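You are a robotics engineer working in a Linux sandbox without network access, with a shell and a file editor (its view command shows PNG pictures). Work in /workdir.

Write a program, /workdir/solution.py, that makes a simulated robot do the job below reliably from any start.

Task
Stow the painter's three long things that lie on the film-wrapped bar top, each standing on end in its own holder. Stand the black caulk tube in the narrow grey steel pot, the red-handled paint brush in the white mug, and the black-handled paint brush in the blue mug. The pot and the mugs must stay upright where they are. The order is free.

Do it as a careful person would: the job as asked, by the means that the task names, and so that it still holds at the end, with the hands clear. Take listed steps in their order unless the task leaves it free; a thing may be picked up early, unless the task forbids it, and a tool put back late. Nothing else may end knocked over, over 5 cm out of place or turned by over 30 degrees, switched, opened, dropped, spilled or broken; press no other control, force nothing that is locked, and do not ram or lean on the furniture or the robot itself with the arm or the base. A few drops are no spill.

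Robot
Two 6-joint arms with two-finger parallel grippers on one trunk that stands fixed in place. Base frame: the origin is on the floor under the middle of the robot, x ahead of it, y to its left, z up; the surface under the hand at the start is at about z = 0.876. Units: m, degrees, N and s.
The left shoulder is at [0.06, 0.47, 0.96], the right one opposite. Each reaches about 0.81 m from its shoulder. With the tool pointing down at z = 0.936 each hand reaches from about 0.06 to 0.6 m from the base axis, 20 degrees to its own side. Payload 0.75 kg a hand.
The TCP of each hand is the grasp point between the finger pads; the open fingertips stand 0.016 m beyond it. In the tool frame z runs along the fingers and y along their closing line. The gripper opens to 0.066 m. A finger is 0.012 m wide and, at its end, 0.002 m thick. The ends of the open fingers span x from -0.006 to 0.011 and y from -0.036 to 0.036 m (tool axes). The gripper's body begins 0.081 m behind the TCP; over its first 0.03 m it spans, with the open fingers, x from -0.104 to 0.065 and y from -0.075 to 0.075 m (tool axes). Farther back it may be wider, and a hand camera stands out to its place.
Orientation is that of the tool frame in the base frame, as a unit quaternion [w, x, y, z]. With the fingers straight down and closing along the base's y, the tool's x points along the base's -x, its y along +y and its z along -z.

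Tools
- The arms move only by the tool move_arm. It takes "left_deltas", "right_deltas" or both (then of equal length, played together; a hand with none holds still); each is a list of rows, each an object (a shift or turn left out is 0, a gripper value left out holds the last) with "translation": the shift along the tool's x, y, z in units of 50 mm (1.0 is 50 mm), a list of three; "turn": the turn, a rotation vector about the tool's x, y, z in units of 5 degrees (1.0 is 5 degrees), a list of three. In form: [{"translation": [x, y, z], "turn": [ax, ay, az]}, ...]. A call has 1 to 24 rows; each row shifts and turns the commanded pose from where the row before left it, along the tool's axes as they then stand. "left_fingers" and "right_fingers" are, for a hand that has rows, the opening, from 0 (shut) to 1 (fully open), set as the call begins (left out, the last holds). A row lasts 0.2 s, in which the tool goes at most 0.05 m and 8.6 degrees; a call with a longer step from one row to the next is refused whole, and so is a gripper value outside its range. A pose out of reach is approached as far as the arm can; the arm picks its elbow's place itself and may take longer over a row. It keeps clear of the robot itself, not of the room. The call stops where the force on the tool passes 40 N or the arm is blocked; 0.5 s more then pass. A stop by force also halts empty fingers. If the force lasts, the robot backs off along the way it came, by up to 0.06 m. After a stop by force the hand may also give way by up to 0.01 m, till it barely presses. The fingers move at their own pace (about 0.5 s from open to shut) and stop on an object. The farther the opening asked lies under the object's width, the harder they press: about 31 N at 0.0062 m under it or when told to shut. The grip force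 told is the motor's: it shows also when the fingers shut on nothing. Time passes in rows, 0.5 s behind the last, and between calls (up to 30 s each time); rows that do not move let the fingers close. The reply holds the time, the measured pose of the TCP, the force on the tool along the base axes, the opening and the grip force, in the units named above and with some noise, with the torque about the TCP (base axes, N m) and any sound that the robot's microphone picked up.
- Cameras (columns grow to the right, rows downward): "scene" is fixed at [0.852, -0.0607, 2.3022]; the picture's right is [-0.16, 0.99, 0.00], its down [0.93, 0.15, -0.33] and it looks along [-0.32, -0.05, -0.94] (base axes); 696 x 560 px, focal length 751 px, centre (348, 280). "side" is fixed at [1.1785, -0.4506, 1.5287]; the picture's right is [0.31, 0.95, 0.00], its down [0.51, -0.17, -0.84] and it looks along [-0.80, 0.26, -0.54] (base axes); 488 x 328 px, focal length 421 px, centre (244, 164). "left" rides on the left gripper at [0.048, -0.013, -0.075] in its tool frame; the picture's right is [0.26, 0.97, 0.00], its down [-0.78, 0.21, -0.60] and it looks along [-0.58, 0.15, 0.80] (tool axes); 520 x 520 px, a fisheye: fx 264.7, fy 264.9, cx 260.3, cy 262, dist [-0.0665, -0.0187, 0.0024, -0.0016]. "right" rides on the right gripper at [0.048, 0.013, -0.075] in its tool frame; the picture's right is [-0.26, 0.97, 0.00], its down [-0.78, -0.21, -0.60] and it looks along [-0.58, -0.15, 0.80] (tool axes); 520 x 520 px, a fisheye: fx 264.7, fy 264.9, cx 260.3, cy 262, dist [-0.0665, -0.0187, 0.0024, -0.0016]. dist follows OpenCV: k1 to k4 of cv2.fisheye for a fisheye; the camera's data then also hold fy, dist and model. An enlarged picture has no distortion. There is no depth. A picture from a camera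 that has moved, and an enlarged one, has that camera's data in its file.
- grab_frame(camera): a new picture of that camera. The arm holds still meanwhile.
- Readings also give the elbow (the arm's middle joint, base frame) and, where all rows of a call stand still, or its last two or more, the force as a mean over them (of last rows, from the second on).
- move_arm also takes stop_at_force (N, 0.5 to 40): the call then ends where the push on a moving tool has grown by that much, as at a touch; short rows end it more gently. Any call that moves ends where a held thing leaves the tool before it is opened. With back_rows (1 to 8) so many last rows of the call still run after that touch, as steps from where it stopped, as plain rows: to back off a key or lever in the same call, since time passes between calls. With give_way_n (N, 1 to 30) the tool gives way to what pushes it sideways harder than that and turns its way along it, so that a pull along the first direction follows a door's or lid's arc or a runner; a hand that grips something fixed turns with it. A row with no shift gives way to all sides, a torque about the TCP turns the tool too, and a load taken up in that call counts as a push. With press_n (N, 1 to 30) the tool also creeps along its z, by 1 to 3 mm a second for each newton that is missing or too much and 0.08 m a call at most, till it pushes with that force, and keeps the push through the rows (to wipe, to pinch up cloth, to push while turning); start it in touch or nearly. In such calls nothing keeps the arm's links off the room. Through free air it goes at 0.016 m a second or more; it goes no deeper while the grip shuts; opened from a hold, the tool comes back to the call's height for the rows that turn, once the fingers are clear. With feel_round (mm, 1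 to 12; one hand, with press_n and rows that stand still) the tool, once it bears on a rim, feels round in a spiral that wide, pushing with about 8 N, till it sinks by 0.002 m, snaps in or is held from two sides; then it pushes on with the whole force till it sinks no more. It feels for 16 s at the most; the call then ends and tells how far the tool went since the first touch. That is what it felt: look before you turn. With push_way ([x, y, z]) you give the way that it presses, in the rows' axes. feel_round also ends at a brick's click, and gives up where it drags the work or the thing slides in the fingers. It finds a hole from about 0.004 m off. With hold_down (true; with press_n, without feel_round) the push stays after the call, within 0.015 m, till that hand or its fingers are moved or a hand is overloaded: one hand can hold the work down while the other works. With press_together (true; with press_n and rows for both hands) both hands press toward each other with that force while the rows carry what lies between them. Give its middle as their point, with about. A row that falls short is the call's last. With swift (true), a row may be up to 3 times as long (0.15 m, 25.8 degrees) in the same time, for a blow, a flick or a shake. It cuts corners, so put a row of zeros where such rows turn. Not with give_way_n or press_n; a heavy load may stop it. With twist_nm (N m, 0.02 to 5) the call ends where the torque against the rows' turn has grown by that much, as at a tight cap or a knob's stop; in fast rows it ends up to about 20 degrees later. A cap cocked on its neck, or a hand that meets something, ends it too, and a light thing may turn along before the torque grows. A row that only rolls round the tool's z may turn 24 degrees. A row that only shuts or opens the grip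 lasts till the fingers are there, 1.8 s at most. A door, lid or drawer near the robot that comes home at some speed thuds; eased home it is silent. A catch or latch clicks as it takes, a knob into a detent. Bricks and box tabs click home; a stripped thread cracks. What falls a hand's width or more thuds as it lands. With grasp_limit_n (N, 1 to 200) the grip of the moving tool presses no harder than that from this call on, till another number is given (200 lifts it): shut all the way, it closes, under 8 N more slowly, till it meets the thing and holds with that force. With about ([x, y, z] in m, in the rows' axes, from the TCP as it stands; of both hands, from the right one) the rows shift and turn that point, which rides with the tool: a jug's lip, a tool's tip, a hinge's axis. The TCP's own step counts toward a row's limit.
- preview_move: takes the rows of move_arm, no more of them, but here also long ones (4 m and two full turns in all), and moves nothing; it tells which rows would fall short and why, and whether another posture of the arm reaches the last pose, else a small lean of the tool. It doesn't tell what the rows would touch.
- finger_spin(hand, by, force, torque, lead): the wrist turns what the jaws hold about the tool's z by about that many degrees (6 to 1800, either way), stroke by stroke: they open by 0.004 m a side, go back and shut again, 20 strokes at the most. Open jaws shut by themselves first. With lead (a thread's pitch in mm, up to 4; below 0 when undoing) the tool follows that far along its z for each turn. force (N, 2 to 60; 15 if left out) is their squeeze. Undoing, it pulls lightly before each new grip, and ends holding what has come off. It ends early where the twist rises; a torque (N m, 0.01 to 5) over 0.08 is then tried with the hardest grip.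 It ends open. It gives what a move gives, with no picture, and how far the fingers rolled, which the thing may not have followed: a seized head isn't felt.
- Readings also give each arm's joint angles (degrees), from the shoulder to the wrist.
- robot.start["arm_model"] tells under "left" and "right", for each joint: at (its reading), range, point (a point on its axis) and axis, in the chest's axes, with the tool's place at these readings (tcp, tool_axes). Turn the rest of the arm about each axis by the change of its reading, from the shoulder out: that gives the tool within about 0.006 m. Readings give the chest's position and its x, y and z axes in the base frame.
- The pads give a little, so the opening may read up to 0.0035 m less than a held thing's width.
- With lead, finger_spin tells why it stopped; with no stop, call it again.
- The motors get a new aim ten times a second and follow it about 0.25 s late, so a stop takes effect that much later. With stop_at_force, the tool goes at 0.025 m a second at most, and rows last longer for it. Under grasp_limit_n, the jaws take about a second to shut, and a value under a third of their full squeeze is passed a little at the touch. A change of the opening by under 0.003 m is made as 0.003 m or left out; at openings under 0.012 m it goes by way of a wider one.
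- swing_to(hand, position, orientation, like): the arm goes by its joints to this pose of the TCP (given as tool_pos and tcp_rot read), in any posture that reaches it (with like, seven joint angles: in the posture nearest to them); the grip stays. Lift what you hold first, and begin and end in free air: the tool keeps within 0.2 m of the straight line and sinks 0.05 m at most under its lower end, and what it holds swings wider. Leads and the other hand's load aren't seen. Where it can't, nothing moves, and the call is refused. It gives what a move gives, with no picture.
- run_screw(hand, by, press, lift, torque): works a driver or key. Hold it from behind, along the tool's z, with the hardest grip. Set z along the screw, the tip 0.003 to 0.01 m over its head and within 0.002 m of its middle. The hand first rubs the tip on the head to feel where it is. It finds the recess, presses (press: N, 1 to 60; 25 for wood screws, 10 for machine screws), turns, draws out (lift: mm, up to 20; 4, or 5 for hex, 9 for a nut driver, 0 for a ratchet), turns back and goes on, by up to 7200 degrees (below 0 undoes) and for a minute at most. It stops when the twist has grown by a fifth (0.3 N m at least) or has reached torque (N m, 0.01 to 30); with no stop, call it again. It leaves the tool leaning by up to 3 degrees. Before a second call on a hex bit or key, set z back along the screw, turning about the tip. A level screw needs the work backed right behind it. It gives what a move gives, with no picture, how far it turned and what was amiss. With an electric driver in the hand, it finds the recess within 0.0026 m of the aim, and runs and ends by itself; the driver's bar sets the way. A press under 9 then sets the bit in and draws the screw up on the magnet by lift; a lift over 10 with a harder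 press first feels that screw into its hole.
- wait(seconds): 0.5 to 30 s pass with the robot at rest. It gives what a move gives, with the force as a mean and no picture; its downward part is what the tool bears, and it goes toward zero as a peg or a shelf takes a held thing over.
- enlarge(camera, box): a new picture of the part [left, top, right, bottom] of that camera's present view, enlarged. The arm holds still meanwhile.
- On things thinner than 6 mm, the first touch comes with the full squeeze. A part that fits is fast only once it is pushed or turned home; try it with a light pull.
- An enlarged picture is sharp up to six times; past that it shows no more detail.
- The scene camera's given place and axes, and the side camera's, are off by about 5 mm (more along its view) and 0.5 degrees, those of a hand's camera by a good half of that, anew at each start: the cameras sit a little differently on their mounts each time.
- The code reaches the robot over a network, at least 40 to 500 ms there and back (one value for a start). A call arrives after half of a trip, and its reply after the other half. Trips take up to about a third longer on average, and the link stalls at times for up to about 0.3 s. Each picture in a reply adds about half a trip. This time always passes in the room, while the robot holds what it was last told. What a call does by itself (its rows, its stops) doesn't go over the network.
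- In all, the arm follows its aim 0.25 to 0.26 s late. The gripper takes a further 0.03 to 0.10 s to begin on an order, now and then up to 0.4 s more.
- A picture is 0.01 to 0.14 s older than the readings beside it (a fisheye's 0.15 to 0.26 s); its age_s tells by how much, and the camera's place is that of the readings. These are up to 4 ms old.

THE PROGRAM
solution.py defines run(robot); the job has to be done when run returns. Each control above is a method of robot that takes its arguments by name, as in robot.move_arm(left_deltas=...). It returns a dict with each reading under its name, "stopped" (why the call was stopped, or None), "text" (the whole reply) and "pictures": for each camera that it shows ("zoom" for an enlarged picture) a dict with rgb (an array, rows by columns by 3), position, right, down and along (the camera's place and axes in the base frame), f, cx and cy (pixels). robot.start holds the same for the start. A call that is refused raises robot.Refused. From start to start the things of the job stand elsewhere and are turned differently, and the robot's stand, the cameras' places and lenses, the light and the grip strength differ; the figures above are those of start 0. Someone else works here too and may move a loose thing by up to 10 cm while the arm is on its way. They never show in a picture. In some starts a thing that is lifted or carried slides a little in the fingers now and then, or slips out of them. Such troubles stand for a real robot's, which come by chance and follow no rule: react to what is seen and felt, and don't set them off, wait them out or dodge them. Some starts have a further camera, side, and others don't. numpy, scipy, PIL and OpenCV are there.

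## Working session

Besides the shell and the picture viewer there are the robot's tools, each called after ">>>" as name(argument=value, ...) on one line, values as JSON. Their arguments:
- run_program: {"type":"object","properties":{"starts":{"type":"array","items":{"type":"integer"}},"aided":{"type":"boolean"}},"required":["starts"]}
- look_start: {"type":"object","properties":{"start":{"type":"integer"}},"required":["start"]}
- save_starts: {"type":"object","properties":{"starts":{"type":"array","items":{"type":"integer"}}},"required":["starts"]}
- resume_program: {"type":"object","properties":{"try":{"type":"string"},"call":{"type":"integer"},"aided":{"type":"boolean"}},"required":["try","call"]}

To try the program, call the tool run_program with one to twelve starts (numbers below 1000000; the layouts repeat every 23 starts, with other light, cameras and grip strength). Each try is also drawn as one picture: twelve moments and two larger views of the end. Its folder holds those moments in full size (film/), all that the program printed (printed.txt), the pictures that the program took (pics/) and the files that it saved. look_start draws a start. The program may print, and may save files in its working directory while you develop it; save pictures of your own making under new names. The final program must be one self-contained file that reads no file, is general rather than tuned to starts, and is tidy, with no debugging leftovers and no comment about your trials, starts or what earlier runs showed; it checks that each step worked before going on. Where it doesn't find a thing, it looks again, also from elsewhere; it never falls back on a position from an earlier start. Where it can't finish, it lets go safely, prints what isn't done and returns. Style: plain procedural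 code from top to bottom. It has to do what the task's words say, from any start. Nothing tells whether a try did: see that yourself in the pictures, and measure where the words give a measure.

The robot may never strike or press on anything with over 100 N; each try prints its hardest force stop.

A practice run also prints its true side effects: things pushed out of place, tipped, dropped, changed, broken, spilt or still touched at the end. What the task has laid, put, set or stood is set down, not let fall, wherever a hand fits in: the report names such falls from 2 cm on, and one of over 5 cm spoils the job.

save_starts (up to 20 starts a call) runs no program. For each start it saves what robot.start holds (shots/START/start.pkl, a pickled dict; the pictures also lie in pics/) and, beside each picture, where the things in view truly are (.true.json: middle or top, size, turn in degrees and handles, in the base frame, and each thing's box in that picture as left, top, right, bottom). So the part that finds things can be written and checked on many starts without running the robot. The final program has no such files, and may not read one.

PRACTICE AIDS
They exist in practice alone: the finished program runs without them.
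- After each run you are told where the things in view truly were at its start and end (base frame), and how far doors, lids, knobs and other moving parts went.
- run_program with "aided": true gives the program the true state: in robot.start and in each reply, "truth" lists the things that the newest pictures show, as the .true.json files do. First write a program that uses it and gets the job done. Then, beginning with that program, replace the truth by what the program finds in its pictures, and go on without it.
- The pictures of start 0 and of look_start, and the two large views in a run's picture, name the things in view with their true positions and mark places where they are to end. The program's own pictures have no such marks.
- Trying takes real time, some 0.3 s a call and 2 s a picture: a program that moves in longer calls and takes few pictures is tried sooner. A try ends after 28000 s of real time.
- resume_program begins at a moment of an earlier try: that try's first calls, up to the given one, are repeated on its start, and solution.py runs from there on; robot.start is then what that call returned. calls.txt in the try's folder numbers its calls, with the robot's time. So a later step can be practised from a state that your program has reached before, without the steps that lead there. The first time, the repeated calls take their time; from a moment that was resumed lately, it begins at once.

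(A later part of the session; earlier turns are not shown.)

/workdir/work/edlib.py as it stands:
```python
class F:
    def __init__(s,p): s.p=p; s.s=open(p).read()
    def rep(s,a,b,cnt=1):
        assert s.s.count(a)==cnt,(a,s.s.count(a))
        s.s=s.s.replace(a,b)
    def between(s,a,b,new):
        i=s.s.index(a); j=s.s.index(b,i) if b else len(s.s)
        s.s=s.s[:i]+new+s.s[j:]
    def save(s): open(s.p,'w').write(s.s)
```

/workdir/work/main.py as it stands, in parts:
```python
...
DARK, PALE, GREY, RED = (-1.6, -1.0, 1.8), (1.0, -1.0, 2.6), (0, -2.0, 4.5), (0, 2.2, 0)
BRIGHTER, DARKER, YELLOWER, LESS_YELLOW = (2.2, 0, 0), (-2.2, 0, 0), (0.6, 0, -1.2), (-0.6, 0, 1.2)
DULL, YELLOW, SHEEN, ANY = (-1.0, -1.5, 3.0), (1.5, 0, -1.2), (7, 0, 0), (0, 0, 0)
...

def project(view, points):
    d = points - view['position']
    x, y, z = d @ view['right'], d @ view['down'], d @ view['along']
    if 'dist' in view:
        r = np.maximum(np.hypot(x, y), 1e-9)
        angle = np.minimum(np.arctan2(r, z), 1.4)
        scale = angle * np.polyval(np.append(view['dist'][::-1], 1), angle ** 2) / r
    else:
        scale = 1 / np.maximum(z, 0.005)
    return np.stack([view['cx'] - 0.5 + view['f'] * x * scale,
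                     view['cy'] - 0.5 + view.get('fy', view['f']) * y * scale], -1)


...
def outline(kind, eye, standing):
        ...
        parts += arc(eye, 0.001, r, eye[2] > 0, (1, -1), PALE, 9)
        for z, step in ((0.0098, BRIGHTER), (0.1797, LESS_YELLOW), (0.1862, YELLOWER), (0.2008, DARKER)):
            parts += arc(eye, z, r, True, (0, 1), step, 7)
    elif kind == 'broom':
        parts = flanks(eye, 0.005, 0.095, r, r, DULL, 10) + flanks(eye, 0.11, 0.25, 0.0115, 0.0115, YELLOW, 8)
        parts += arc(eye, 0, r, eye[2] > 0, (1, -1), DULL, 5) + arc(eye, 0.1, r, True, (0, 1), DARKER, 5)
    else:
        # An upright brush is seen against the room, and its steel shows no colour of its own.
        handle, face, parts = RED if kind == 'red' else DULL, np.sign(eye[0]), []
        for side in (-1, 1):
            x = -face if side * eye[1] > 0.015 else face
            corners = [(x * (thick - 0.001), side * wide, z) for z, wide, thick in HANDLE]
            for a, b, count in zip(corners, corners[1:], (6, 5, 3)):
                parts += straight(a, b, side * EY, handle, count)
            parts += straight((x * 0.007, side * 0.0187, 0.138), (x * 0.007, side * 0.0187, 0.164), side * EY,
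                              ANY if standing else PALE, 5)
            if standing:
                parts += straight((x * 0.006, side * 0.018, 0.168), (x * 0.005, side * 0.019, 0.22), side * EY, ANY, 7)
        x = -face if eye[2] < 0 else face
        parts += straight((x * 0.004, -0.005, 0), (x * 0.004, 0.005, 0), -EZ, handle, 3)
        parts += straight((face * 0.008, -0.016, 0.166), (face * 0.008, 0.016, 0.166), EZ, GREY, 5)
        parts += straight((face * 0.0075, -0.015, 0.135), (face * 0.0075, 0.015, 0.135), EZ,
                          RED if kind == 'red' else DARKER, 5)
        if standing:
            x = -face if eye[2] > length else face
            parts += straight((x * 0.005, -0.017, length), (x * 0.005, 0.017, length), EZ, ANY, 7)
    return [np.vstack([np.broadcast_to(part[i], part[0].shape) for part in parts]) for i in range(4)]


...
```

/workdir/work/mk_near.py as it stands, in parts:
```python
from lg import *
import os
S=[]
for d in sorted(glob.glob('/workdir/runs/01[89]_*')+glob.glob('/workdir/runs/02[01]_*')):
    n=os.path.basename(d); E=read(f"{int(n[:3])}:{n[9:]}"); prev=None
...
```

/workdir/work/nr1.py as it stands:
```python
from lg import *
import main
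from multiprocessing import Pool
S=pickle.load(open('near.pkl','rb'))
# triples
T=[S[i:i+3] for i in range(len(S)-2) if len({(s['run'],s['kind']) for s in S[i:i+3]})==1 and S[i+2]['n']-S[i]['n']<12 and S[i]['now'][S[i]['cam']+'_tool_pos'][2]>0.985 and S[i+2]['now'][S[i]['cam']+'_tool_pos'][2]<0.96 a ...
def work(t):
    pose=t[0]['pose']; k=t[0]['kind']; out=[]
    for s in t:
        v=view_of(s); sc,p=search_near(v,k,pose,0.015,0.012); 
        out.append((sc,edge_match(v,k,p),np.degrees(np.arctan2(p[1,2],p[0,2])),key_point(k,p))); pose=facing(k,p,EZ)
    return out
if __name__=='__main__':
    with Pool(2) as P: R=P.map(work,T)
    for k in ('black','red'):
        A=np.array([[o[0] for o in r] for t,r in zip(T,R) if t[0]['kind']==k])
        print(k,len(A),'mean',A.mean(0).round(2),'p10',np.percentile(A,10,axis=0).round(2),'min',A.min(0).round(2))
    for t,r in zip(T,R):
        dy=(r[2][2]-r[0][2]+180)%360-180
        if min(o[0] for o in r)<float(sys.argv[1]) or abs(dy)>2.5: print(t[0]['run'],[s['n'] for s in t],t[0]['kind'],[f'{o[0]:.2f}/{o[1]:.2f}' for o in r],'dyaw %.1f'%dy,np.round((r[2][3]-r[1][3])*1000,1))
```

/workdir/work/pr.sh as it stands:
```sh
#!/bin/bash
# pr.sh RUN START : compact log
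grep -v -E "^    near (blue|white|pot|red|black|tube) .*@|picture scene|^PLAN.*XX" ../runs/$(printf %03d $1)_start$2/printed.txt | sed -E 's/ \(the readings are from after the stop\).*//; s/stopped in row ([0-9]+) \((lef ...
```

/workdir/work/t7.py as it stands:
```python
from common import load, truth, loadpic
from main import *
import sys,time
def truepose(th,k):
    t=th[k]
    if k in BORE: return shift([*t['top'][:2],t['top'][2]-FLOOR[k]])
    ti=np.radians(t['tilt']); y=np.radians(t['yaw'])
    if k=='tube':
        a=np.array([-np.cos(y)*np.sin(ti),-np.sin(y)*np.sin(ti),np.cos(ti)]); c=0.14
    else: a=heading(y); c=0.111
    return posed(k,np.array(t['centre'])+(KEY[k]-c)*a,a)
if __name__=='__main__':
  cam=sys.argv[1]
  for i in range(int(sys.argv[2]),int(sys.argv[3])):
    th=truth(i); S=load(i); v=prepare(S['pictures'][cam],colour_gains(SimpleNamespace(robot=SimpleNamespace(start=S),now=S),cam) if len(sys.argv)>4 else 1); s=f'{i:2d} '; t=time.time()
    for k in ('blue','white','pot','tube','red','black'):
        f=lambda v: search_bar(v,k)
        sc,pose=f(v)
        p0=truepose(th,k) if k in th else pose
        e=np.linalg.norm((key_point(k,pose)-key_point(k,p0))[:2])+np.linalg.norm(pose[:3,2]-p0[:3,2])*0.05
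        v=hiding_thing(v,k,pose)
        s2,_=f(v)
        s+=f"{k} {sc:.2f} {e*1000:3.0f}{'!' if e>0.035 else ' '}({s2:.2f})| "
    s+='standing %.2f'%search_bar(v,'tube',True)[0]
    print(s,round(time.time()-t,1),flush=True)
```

```bash
cd /workdir/work; python3 - <<'E'
from edlib import F
f=F('main.py')
f.rep('''        handle, face, parts = RED if kind == 'red' else DULL, np.sign(eye[0]), []
''','''        handle, face, parts = RED if kind == 'red' else DULL, np.sign(eye[0]), []
        if not standing and eye[0] < NEAR: handle = TEST[kind]
''')
f.rep('''                          RED if kind == 'red' else DARKER, 5)''','''                          RED if kind == 'red' else DARKER, 5)''')
f.rep('''def project(view, points):''','''import os
NEAR=float(os.environ.get('NEAR',0.3)); TEST=eval(os.environ.get('TEST',"{'red':RED,'black':DULL}"))
def project(view, points):''')
f.save()
f=F('nr1.py')
f.rep("print(k,len(A),'mean'","B=np.array([[o[1] for o in r] for t,r in zip(T,R) if t[0]['kind']==k and '021_start112' not in t[0]['run'] and r[2][1]>0.2]); print('   edge',B.mean(0).round(2),np.percentile(B,10,axis=0).round(2),B.min(0).round(2))\n        print(k,len(A),'mean'")
f.save()
E
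for t in "{'red':RED,'black':DULL}" "{'red':(0.5,2.2,3),'black':GREY}" "{'red':(1,2.2,1.5),'black':(0.3,-2,4.5)}" "{'red':(0,3,3),'black':(-0.4,-2,4.5)}" "{'red':ANY,'black':ANY}"; do echo $t; TEST="$t" OMP_NUM_THREADS=1 python3 nr1.py 0; done
```

```text
{'red':RED,'black':DULL}
   edge [0.62 0.58 0.55] [0.55 0.49 0.42] [0.54 0.48 0.23]
black 44 mean [0.6  0.55 0.51] p10 [0.54 0.38 0.29] min [0.34 0.33 0.21]
   edge [0.77 0.69 0.63] [0.71 0.6  0.52] [0.57 0.57 0.51]
red 31 mean [0.78 0.67 0.54] p10 [0.72 0.51 0.33] min [0.57 0.47 0.03]
018_start103 [79, 82, 85] black ['0.55/0.55', '0.48/0.48', '0.37/0.37'] dyaw -4.6 [3.3 0.1 2.4]
021_start21 [113, 116, 119] black ['0.56/0.56', '0.33/0.48', '0.21/0.23'] dyaw -12.8 [2.1 3.4 1.3]
021_start21 [210, 213, 216] black ['0.58/0.58', '0.35/0.49', '0.24/0.24'] dyaw -11.5 [0.9 3.2 3.7]
021_start21 [225, 228, 231] black ['0.58/0.58', '0.34/0.50', '0.24/0.24'] dyaw -12.2 [0.7 1.8 4.3]
021_start6 [141, 144, 146] red ['0.79/0.79', '0.59/0.65', '0.03/0.10'] dyaw -13.1 [-3.1  1.8  2.7]
{'red':(0.5,2.2,3),'black':GREY}
   edge [0.68 0.64 0.62] [0.62 0.56 0.5 ] [0.59 0.54 0.46]
black 44 mean [0.66 0.61 0.57] p10 [0.59 0.45 0.31] min [0.47 0.36 0.23]
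   edge [0.65 0.6  0.56] [0.61 0.55 0.5 ] [0.59 0.52 0.49]
red 31 mean [0.64 0.58 0.46] p10 [0.62 0.46 0.32] min [0.59 0.41 0.05]
021_start112 [123, 126, 128] black ['0.47/0.49', '0.49/0.49', '0.55/0.55'] dyaw 2.6 [-1.1 17.4 -7.7]
021_start112 [213, 216, 219] black ['0.49/0.50', '0.48/0.48', '0.57/0.57'] dyaw 3.0 [-1.4 16.8 -8. ]
021_start112 [292, 295, 297] black ['0.47/0.48', '0.46/0.46', '0.52/0.52'] dyaw 2.9 [-0.6 21.9 -6.1]
021_start6 [141, 144, 146] red ['0.67/0.67', '0.54/0.59', '0.05/0.16'] dyaw -8.7 [-5.3  0.3 10.2]
{'red':(1,2.2,1.5),'black':(0.3,-2,4.5)}
   edge [0.67 0.63 0.62] [0.62 0.57 0.51] [0.59 0.55 0.48]
black 44 mean [0.66 0.61 0.57] p10 [0.59 0.46 0.33] min [0.46 0.36 0.24]
   edge [0.76 0.69 0.64] [0.72 0.62 0.55] [0.65 0.57 0.54]
red 31 mean [0.76 0.67 0.53] p10 [0.73 0.52 0.35] min [0.65 0.46 0.06]
021_start112 [123, 126, 128] black ['0.47/0.48', '0.49/0.49', '0.55/0.55'] dyaw 2.6 [-0.5 13.5 -3.5]
021_start112 [190, 193, 195] black ['0.49/0.50', '0.46/0.46', '0.55/0.55'] dyaw 4.6 [  1.   31.3 -27.5]
021_start112 [213, 216, 219] black ['0.49/0.50', '0.50/0.50', '0.58/0.58'] dyaw 3.1 [-1.5 14.5 -4.6]
021_start112 [292, 295, 297] black ['0.46/0.47', '0.46/0.46', '0.52/0.52'] dyaw 2.9 [-0.8 21.9 -5.5]
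021_start6 [141, 144, 146] red ['0.79/0.79', '0.63/0.68', '0.06/0.19'] dyaw -8.6 [-5.2  0.2  9.9]
{'red':(0,3,3),'black':(-0.4,-2,4.5)}
   edge [0.69 0.64 0.62] [0.62 0.54 0.48] [0.59 0.53 0.45]
black 44 mean [0.67 0.62 0.57] p10 [0.6  0.46 0.3 ] min [0.47 0.36 0.22]
   edge [0.76 0.68 0.62] [0.7  0.61 0.52] [0.62 0.58 0.52]
red 31 mean [0.77 0.66 0.52] p10 [0.72 0.51 0.34] min [0.62 0.46 0.03]
021_start112 [123, 126, 128] black ['0.47/0.48', '0.49/0.49', '0.53/0.53'] dyaw 2.8 [-0.3 12.5 -1.9]
021_start112 [190, 193, 195] black ['0.48/0.51', '0.46/0.46', '0.46/0.49'] dyaw 2.7 [ -1.   22.1 -14.6]
021_start112 [213, 216, 219] black ['0.49/0.50', '0.46/0.47', '0.54/0.54'] dyaw 2.8 [-1.3 17.4 -9.5]
021_start112 [292, 295, 297] black ['0.47/0.48', '0.47/0.47', '0.50/0.50'] dyaw 3.1 [ 2.1 17.8 -7.6]
021_start6 [141, 144, 146] red ['0.79/0.79', '0.59/0.64', '0.03/0.09'] dyaw -4.7 [ 14.4 -10.6  -1.3]
{'red':ANY,'black':ANY}
   edge [0.69 0.68 0.67] [0.64 0.63 0.59] [0.63 0.57 0.33]
black 44 mean [0.66 0.65 0.63] p10 [0.63 0.51 0.4 ] min [0.32 0.39 0.16]
   edge [0.86 0.81 0.77] [0.83 0.74 0.71] [0.74 0.71 0.26]
red 31 mean [0.86 0.79 0.65] p10 [0.84 0.65 0.46] min [0.74 0.53 0.07]
021_start112 [123, 126, 128] black ['0.37/0.38', '0.53/0.53', '0.50/0.53'] dyaw 6.6 [-0.5  7.4  3.7]
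021_start112 [190, 193, 195] black ['0.32/0.38', '0.52/0.52', '0.16/0.29'] dyaw 17.4 [-7.2 17.5  1. ]
021_start112 [213, 216, 219] black ['0.32/0.37', '0.53/0.54', '0.51/0.51'] dyaw 6.3 [-3.1 16.2 -6.3]
021_start21 [113, 116, 119] black ['0.63/0.63', '0.39/0.61', '0.33/0.33'] dyaw -9.7 [ 14.2   0.9 -13.9]
021_start21 [210, 213, 216] black ['0.64/0.64', '0.44/0.57', '0.36/0.37'] dyaw -4.0 [ 3.1 -9.3  2.8]
021_start21 [225, 228, 231] black ['0.64/0.64', '0.45/0.59', '0.41/0.41'] dyaw -10.2 [-0.7  1.6  5.6]
021_start6 [141, 144, 146] red ['0.87/0.87', '0.76/0.80', '0.07/0.26'] dyaw 10.1 [17.9  6.3 13.3]
```

```bash
cd /workdir/work; cat t9.py; cat common.py | head -60
```

```text
from common import load, truth
from main import *
from t7 import truepose
import sys,time
def fake(hand,q,now):
    T,_=forward(hand,q); x,y,z,w=Rotation.from_matrix(T[:3,:3]).as_quat()
    now[hand+'_tcp_rot']=[w,x,y,z]; now[hand+'_tool_pos']=T[:3,3]; now[hand+'_joint angles']=np.insert(np.degrees(q),2,0)
def parkpose(hand):
    s=SIDE[hand]; return frame(spin(EZ,s*np.radians(60))@np.diag([-1.,1,-1]),[0.14,-0.2*s,1.1])
def world(i):
    th=truth(i)
    for j in (i+23,i-23):
        if 0<=j<40: th={**truth(j),**th}
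    P={k:truepose(th,k) for k in th}
    o=np.array(th['tube']['centre'])-[0.49,-0.241,0]; o[2]=0
    a=np.array([0.574,0.25,1.057])+o; ax=unit(np.array([1.21,0.115,0.31])-[0.574,0.25,1.057])
    P['broom']=posed('broom',a+KEY['broom']*ax,ax)
    if 'white' not in P: P['white']=shift(o+[0.49,0.307,TOP])
    return P,o
if __name__=='__main__':
  for i in range(int(sys.argv[1]),int(sys.argv[2])):
    P,o=world(i); job=SimpleNamespace(now={},poses=P,held=None,missing=set(),grip=None)
    for h in SIDE: fake(h,inverse(h,parkpose(h)),job.now)
    wall=[(np.array([x,-0.53,0.8])+o,np.array([x,-0.53,2])+o,0.03) for x in (0.6,0.64,0.68)]
    for k in HOME:
        if HOME[k] not in P: print(i,k,'no holder'); continue
        t=time.time()
        c,h,g,face=best_grip(job,k,P[k])
        if not np.isfinite(c): print(i,k,'INFEASIBLE'); continue
        c2,seat=best_seat(job,h,k,g)
        tilt=np.degrees(np.arcsin(-g[2,2])); az=np.degrees(np.arctan2(seat[1,0],seat[0,0])); lean=np.degrees(np.arcsin(-seat[2,0]))
        s=f'{i:2d} {k:5s} {h:5s} c {c:4.1f} (seat {c2:.1f}) tilt {tilt:3.0f} az {az:4.0f} lean {lean:3.0f}'
        try:
            r1=route(job,h,raised(h,P[k]@g,LOOK)); 
            fake(h,inverse(h,raised(h,P[k]@g,0.04)),job.now)
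            seated=P[HOME[k]]@seat@g; hov=shift((LENGTH[HOME[k]]+HOVER)*EZ)@seated@peek(h,k)
            load_=load_balls(k,g)
            job.held,job.grip=k,g; r2=route(job,h,hov); job.held=None; q=inverse(h,r2)
            _,gap,room=hazard(job,h,q,obstacles(job,h,[k]),load_)
            B=np.vstack([HAND,load_])
            wg=min(clearance(carried(r2,B),B[:,3],wall).min(),clearance(carried(seated,HAND),HAND[:,3],wall),clearance(carried(r1,HAND),HAND[:,3],wall).min())
            s+=f' | gap {gap[0]*1000:.0f} {gap[40:-40].min()*1000:.0f} {gap[-1]*1000:.0f} wall {wg*1000:.0f} room {np.degrees(room.min()):.0f} x {r2[:,0,3].min():.2f} z {r2[:,2,3].max():.2f} q {np.degrees(q[0]).round().astype(int)} {np.degrees(q[-1]).round().astype(int)}'
            P[k]=P[HOME[k]]@seat
            fake(h,inverse(h,seated@shift(-BACK_OFF*EZ)),job.now)
            r3=route(job,h,parkpose(h))
        except Setback as e: s+=' !! '+str(e)
        fake(h,inverse(h,parkpose(h)),job.now)
        print(s,round(time.time()-t,1),flush=True)
import pickle, json, glob, numpy as np, cv2, os
def load(i): return pickle.load(open(f'/workdir/shots/{i}/start.pkl','rb'))
def truth(i):
    th={}
    for f in glob.glob(f'/workdir/shots/{i}/pics/*.true.json'):
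        for t in json.load(open(f))['things']: add(th,t)
    return th
def add(th,t):
    n=t['name']
    if 'top' in t:
        if 'pot' in n: th['pot']=t
        elif t['top'][2]>0.888: th['blue']=t
        else: th['white']=t
    elif n.startswith('latex'): th['tube']=t
    elif n.startswith('sash'): th['red']=t
    elif n.startswith('paint b'): th['black']=t
def loadpic(path):
    p=json.load(open(path[:-4]+'.json'))
    p={k:(np.array(v) if isinstance(v,list) else v) for k,v in p.items()}
    p['rgb']=cv2.imread(path)[...,::-1].copy(); return p
def ray(p,uv):
    uv=np.array(uv,float)
    x=(uv[...,0]-p['cx'])/p['f']; y=(uv[...,1]-p['cy'])/p.get('fy',p['f'])
    d=x[...,None]*p['right']+y[...,None]*p['down']+p['along']
    return d/np.linalg.norm(d,axis=-1,keepdims=True)
def proj(p,X):
    d=np.array(X,float)-p['position']
    x,y,z=d@p['right'],d@p['down'],d@p['along']
    if 'dist' in p:
        r=np.hypot(x,y); t=np.arctan2(r,z); k=p['dist']
        s=t*(1+k[0]*t**2+k[1]*t**4+k[2]*t**6+k[3]*t**8)/np.maximum(r,1e-9)
        return np.stack([p['cx']+p['f']*x*s,p['cy']+p['fy']*y*s],-1)
    return np.stack([p['cx']+p['f']*x/z,p['cy']+p['f']*y/z],-1)
def tri(obs):
    A=np.zeros((3,3));b=np.zeros(3)
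    for o,d in obs:
        M=np.eye(3)-np.outer(d,d);A+=M;b+=M@o
    X=np.linalg.solve(A,b)
    return X,[round(float(np.linalg.norm(np.cross(X-o,d))),4) for o,d in obs]
def onplane(p,uv,z):
    d=ray(p,uv); return p['position']+d*((z-p['position'][2])/d[...,2])[...,None]
```

```bash
cd /workdir/work; ./pr.sh 20 108 | sed -n 1,112p | cut -c1-190; ./pr.sh 21 9 | grep -E -B3 -A3 "stopped|Setback" | cut -c1-200
```

```text
    bar blue 0.85 [644.,61.,976.] ax[-0.028,-0.003,1.]
    bar white 0.81 [532.,305.,976.] ax[-0.005,-0.009,1.]
    bar pot 0.70 [619.,-390.,975.] ax[0.025,-0.012,1.]
    bar tube 0.71 [535.,-217.,903.] ax[0.014,-0.998,-0.054]
    bar red 0.90 [394.,244.,891.] ax[0.667,-0.742,0.073]
    bar black 0.68 [446.,69.,892.] ax[-1.,0.003,0.03]
    broom 0.80 [679.,234.,970.] ax[0.627,-0.115,-0.771]
PLAN tube cost 0.63 right tilt 15
  #6 picture right
    near tube 0.48 [538.,-223.,900.] ax[-0.008,-0.997,-0.081]
  #9 picture right
    near tube 0.52 [538.,-222.,903.] ax[-0.01,-0.998,-0.064]
  #12 picture right
    near tube 0.47 [538.,-222.,902.] ax[-0.01,-0.998,-0.07]
    offset [1.5,-2.3,0.]
    CREEP short -2.0 Fz 6 z 901.1
    EASE z 901.1 Fz 6
  #18 t35 right rows 4 {'right_fingers': 0} pos [538.9,-221.9,899.8] F [14.,5.,11.] w 0.0436  
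  #23 picture right
    ring 0.60    foot 0.70    held tube True 0.33/0.27 tcp in thing [-3.,-2.3,117.4] tilt 9.8 side -0.9 foot [541.5,-394.4,1031.9] ax [0.045,-0.101,0.994]
  #26 picture right
    near pot 0.78 [626.,-391.,980.] ax[-0.011,-0.016,1.]
    near pot 0.75 [625.,-392.,981.] ax[-0.012,-0.012,1.]
    CREEP short 3.6 Fz 2 z 1131.8
  #34 picture right
    in_place (0.09799999999999999, 0.2) True n 15 median 0.33 mm
    SIGHT 0.68 holder [623.,-390.,979.] ax[-0.014,-0.013,1.] moved [-0.9,2.1,-1.] foot in holder [1.,-0.9,135.8] ax [0.013,0.001,1.]
    in_place (-0.001, 0.011) True n 14 median 0.76 mm
    CREEP short 0.5 Fz 1 z 1108.6
  #40 picture right
    in_place (0.09799999999999999, 0.2) False n 6 median 2.68 mm
    SIGHT 0.69 holder [623.,-390.,979.] ax[-0.014,-0.013,1.] moved [-0.,0.1,0.1] foot in holder [-0.2,-0.2,112.4] ax [-0.001,-0.001,1.]
    in_place (-0.001, 0.011) False n 14 median 2.76 mm
    CREEP short -0.7 Fz -14 z 1136.8
Setback: the caulk tube did not go into the steel pot.
  #48 picture right
    ring 0.71    foot 0.72    held tube True 0.27/0.23 tcp in thing [-7.2,-2.2,124.5] tilt 14.3 side -0.4 foot [558.2,-406.9,1020.7] ax [-0.07,0.05,0.996]
  #51 picture right
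    near pot 0.70 [626.,-391.,981.] ax[-0.014,-0.008,1.]
    near pot 0.76 [625.,-391.,980.] ax[-0.015,-0.011,1.]
    CREEP short -9.1 Fz -2 z 1125.6
  #58 picture right
    in_place (0.09799999999999999, 0.2) True n 19 median 1.18 mm
    SIGHT 0.72 holder [624.,-390.,979.] ax[-0.017,-0.011,1.] moved [-1.1,0.4,-0.3] foot in holder [0.9,-0.1,122.5] ax [0.022,0.011,1.]
    in_place (-0.001, 0.011) True n 16 median 0.87 mm
    CREEP short -6.4 Fz -1 z 1108.7
  #62 picture right
    in_place (0.09799999999999999, 0.2) False n 18 median 0.91 mm
    SIGHT 0.72 holder [623.,-390.,978.] ax[-0.019,-0.01,1.] moved [-0.4,0.2,-0.4] foot in holder [-0.2,-1.2,105.9] ax [0.01,0.006,1.]
    in_place (-0.001, 0.011) True n 15 median 0.21 mm
    CREEP short -5.1 Fz -14 z 1148.3
Setback: the caulk tube did not go into the steel pot.
  #69 picture right
    ring 0.79    foot 0.75    held tube True 0.36/0.27 tcp in thing [-10.2,-1.9,122.] tilt 15.8 side -0.4 foot [550.5,-406.5,1029.] ax [-0.018,0.024,1.]
  #72 picture right
    near pot 0.74 [626.,-391.,980.] ax[-0.013,-0.031,0.999]
    near pot 0.77 [625.,-391.,980.] ax[-0.013,-0.008,1.]
    CREEP short -12.6 Fz 2 z 1119.6
  #79 picture right
    in_place (0.09799999999999999, 0.2) False n 16 median 3.39 mm
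    SIGHT 0.73 holder [623.,-390.,979.] ax[-0.015,-0.008,1.] moved [-1.7,1.1,-0.1] foot in holder [3.3,-2.3,118.6] ax [0.016,0.009,1.]
    in_place (-0.001, 0.011) True n 13 median 1.05 mm
    CREEP short -2.9 Fz -14 z 1144.1
Setback: the caulk tube did not go into the steel pot.
  #85 picture right
    ring 0.37    foot 0.28    held tube False 0.01/0.04 tcp in thing [-10.2,-1.9,122.] tilt 15.8 side -0.4 foot [625.2,-391.5,1022.] ax [-0.021,-0.007,1.]
Setback: the caulk tube is not seen where the fingers should hold it.
  #89 picture right
    ring 0.40    foot 0.35    held tube False 0.02/0.03 tcp in thing [-10.2,-1.9,122.] tilt 15.8 side -0.4 foot [553.2,-403.7,1030.9] ax [-0.015,-0.005,1.]
Setback: the caulk tube is not seen where the fingers should hold it.
  #93 picture right
    ring 0.40    foot 0.34    held tube False 0.02/0.05 tcp in thing [-10.2,-1.9,122.] tilt 15.8 side -0.4 foot [547.5,-414.7,1019.3] ax [0.018,0.005,1.]
Setback: the caulk tube is not seen where the fingers should hold it.
    CREEP short 23.4 Fz 20 z 899.4
    EASE z 899.7 Fz -0
  #105 t140 right rows 4 {'right_fingers': 1} pos [540.4,-168.6,901.8] F [1.,-0.,1.] w 0.0655  
    bar tube 0.70 [537.,-158.,902.] ax[-0.061,-0.996,-0.06]
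PLAN tube cost 0.79 right tilt 15
  #113 picture right
    near tube 0.40 [544.,-164.,876.] ax[-0.091,-0.996,-0.007]
  #116 picture right
    near tube 0.33 [541.,-163.,892.] ax[-0.102,-0.993,0.064]
Setback: the caulk tube is not where it was.
  #117 t164 right rows 4 {'right_fingers': 1} pos [545.1,-165.8,934.4] F [-13.,-6.,0.] w 0.0658  
PLAN black cost 2.43 left tilt 5
  #124 picture left
    near black 0.55 [458.,82.,887.] ax[-0.998,-0.062,0.015]
  #127 picture left
    near black 0.55 [458.,78.,888.] ax[-0.998,-0.055,0.034]
  #129 picture left
    near black 0.55 [457.,77.,888.] ax[-0.999,-0.049,0.022]
    offset [4.9,0.8,0.]
    CREEP short 10.7 Fz 16 z 902.5
    EASE z 902.6 Fz 2
  #138 t196 left rows 4 {'left_fingers': 0} pos [456.7,78.7,901.5] F [-6.,7.,8.] w 0.0373  
  #145 picture left
    held black True 0.57/0.57 tcp in thing [4.9,0.8,150.4] tilt 8.8 side 0.8 foot [650.8,66.8,1031.9] ax [0.092,-0.059,0.994]
  #147 picture left
    near blue 0.87 [648.,54.,982.] ax[0.006,0.003,1.]
    near blue 0.87 [648.,54.,978.] ax[-0.009,0.013,1.]
  #149 t216 left rows 5 {} pos [660.8,59.2,1178.6] F [2.,-1.,3.] w 0.0371  ['left hand out of reach, approached as far as the arm can: row 2 (row 2: the arm is stretched;
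  #150 t217 left rows 4 {} pos [661.2,58.7,1174.4] F [4.,-4.,3.] w 0.0371  ['left hand out of reach, approached as far as the arm can: row 1 (row 1: the arm is stretched;
  #152 t220 left rows 3 {} pos [659.8,54.5,1159.] F [-3.,4.,-4.] w 0.0371  ['left hand out of reach, approached as far as the arm can: row 1 (row 1: the arm is stretched;
    CREEP short -3.5 Fz -4 z 1142.6
  #154 picture left
    in_place (0.129, 0.2) True n 15 median 1.20 mm
    SIGHT 0.84 holder [649.,56.,979.] ax[-0.009,0.01,1.] moved [1.,1.7,1.3] foot in holder [-10.3,5.,110.4] ax [0.183,-0.09,0.979]
    CREEP short -2.4 Fz 4 z 1095.1
  #159 picture left
    in_place (0.129, 0.2) True n 16 median 1.15 mm
    SIGHT 0.87 holder [649.,56.,979.] ax[-0.01,0.01,1.] moved [0.6,-0.4,-0.2] foot in holder [-7.9,3.6,62.7] ax [0.176,-0.074,0.982]
    CREEP short 18.2 Fz 14 z 1043.0
    near tube 0.38 [592.,-186.,891.] ax[-0.013,-1.,-0.023]
  #9 picture right
    near tube 0.27 [592.,-206.,892.] ax[0.002,-1.,-0.007]
Setback: the caulk tube is not where it was.
PLAN tube cost 1.82 right tilt 25
  #14 picture right
    near tube 0.36 [593.,-192.,895.] ax[0.002,-1.,0.017]
--
    near tube 0.30 [592.,-205.,893.] ax[0.014,-0.999,0.045]
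  #18 picture right
    near tube 0.12 [591.,-185.,895.] ax[-0.031,-0.999,0.019]
Setback: the caulk tube is not where it was.
  #19 t44 right rows 4 {'right_fingers': 1} pos [592.2,-205.3,923.3] F [-2.,0.,2.] w 0.0661  
PLAN black cost 3.73 left tilt 15
  #27 picture left
--
    near black 0.61 [509.,57.,899.] ax[-0.163,0.984,-0.071]
  #32 picture left
    near black 0.67 [499.,87.,897.] ax[-0.168,0.983,-0.072]
Setback: the black-handled brush is not where it was.
  #33 t69 left rows 4 {'left_fingers': 1} pos [508.5,60.7,940.1] F [0.,0.,4.] w 0.0661  
    near black 0.72 [508.,100.,892.] ax[-0.087,0.996,-0.001]
PLAN black cost 3.51 left tilt 15
--
  #169 t281 right rows 21 {} pos [581.9,-163.6,902.6] F [-26.,-12.,-5.] w 0.0434 STOP r3 40 N
  #176 picture right
    ring 0.73    foot 0.76    held tube True 0.46/0.42 tcp in thing [-0.4,-0.5,115.4] tilt 17.7 side 0.4 foot [534.8,-406.2,1039.1] ax [0.051,-0.114,0.992]
Setback: the caulk tube moved in the fingers.
  #181 picture right
    ring 0.77    foot 0.88    held tube True 0.45/0.35 tcp in thing [0.2,0.,115.7] tilt 17.5 side 0.3 foot [547.9,-426.9,1026.1] ax [0.005,0.001,1.]
  #184 picture right
```

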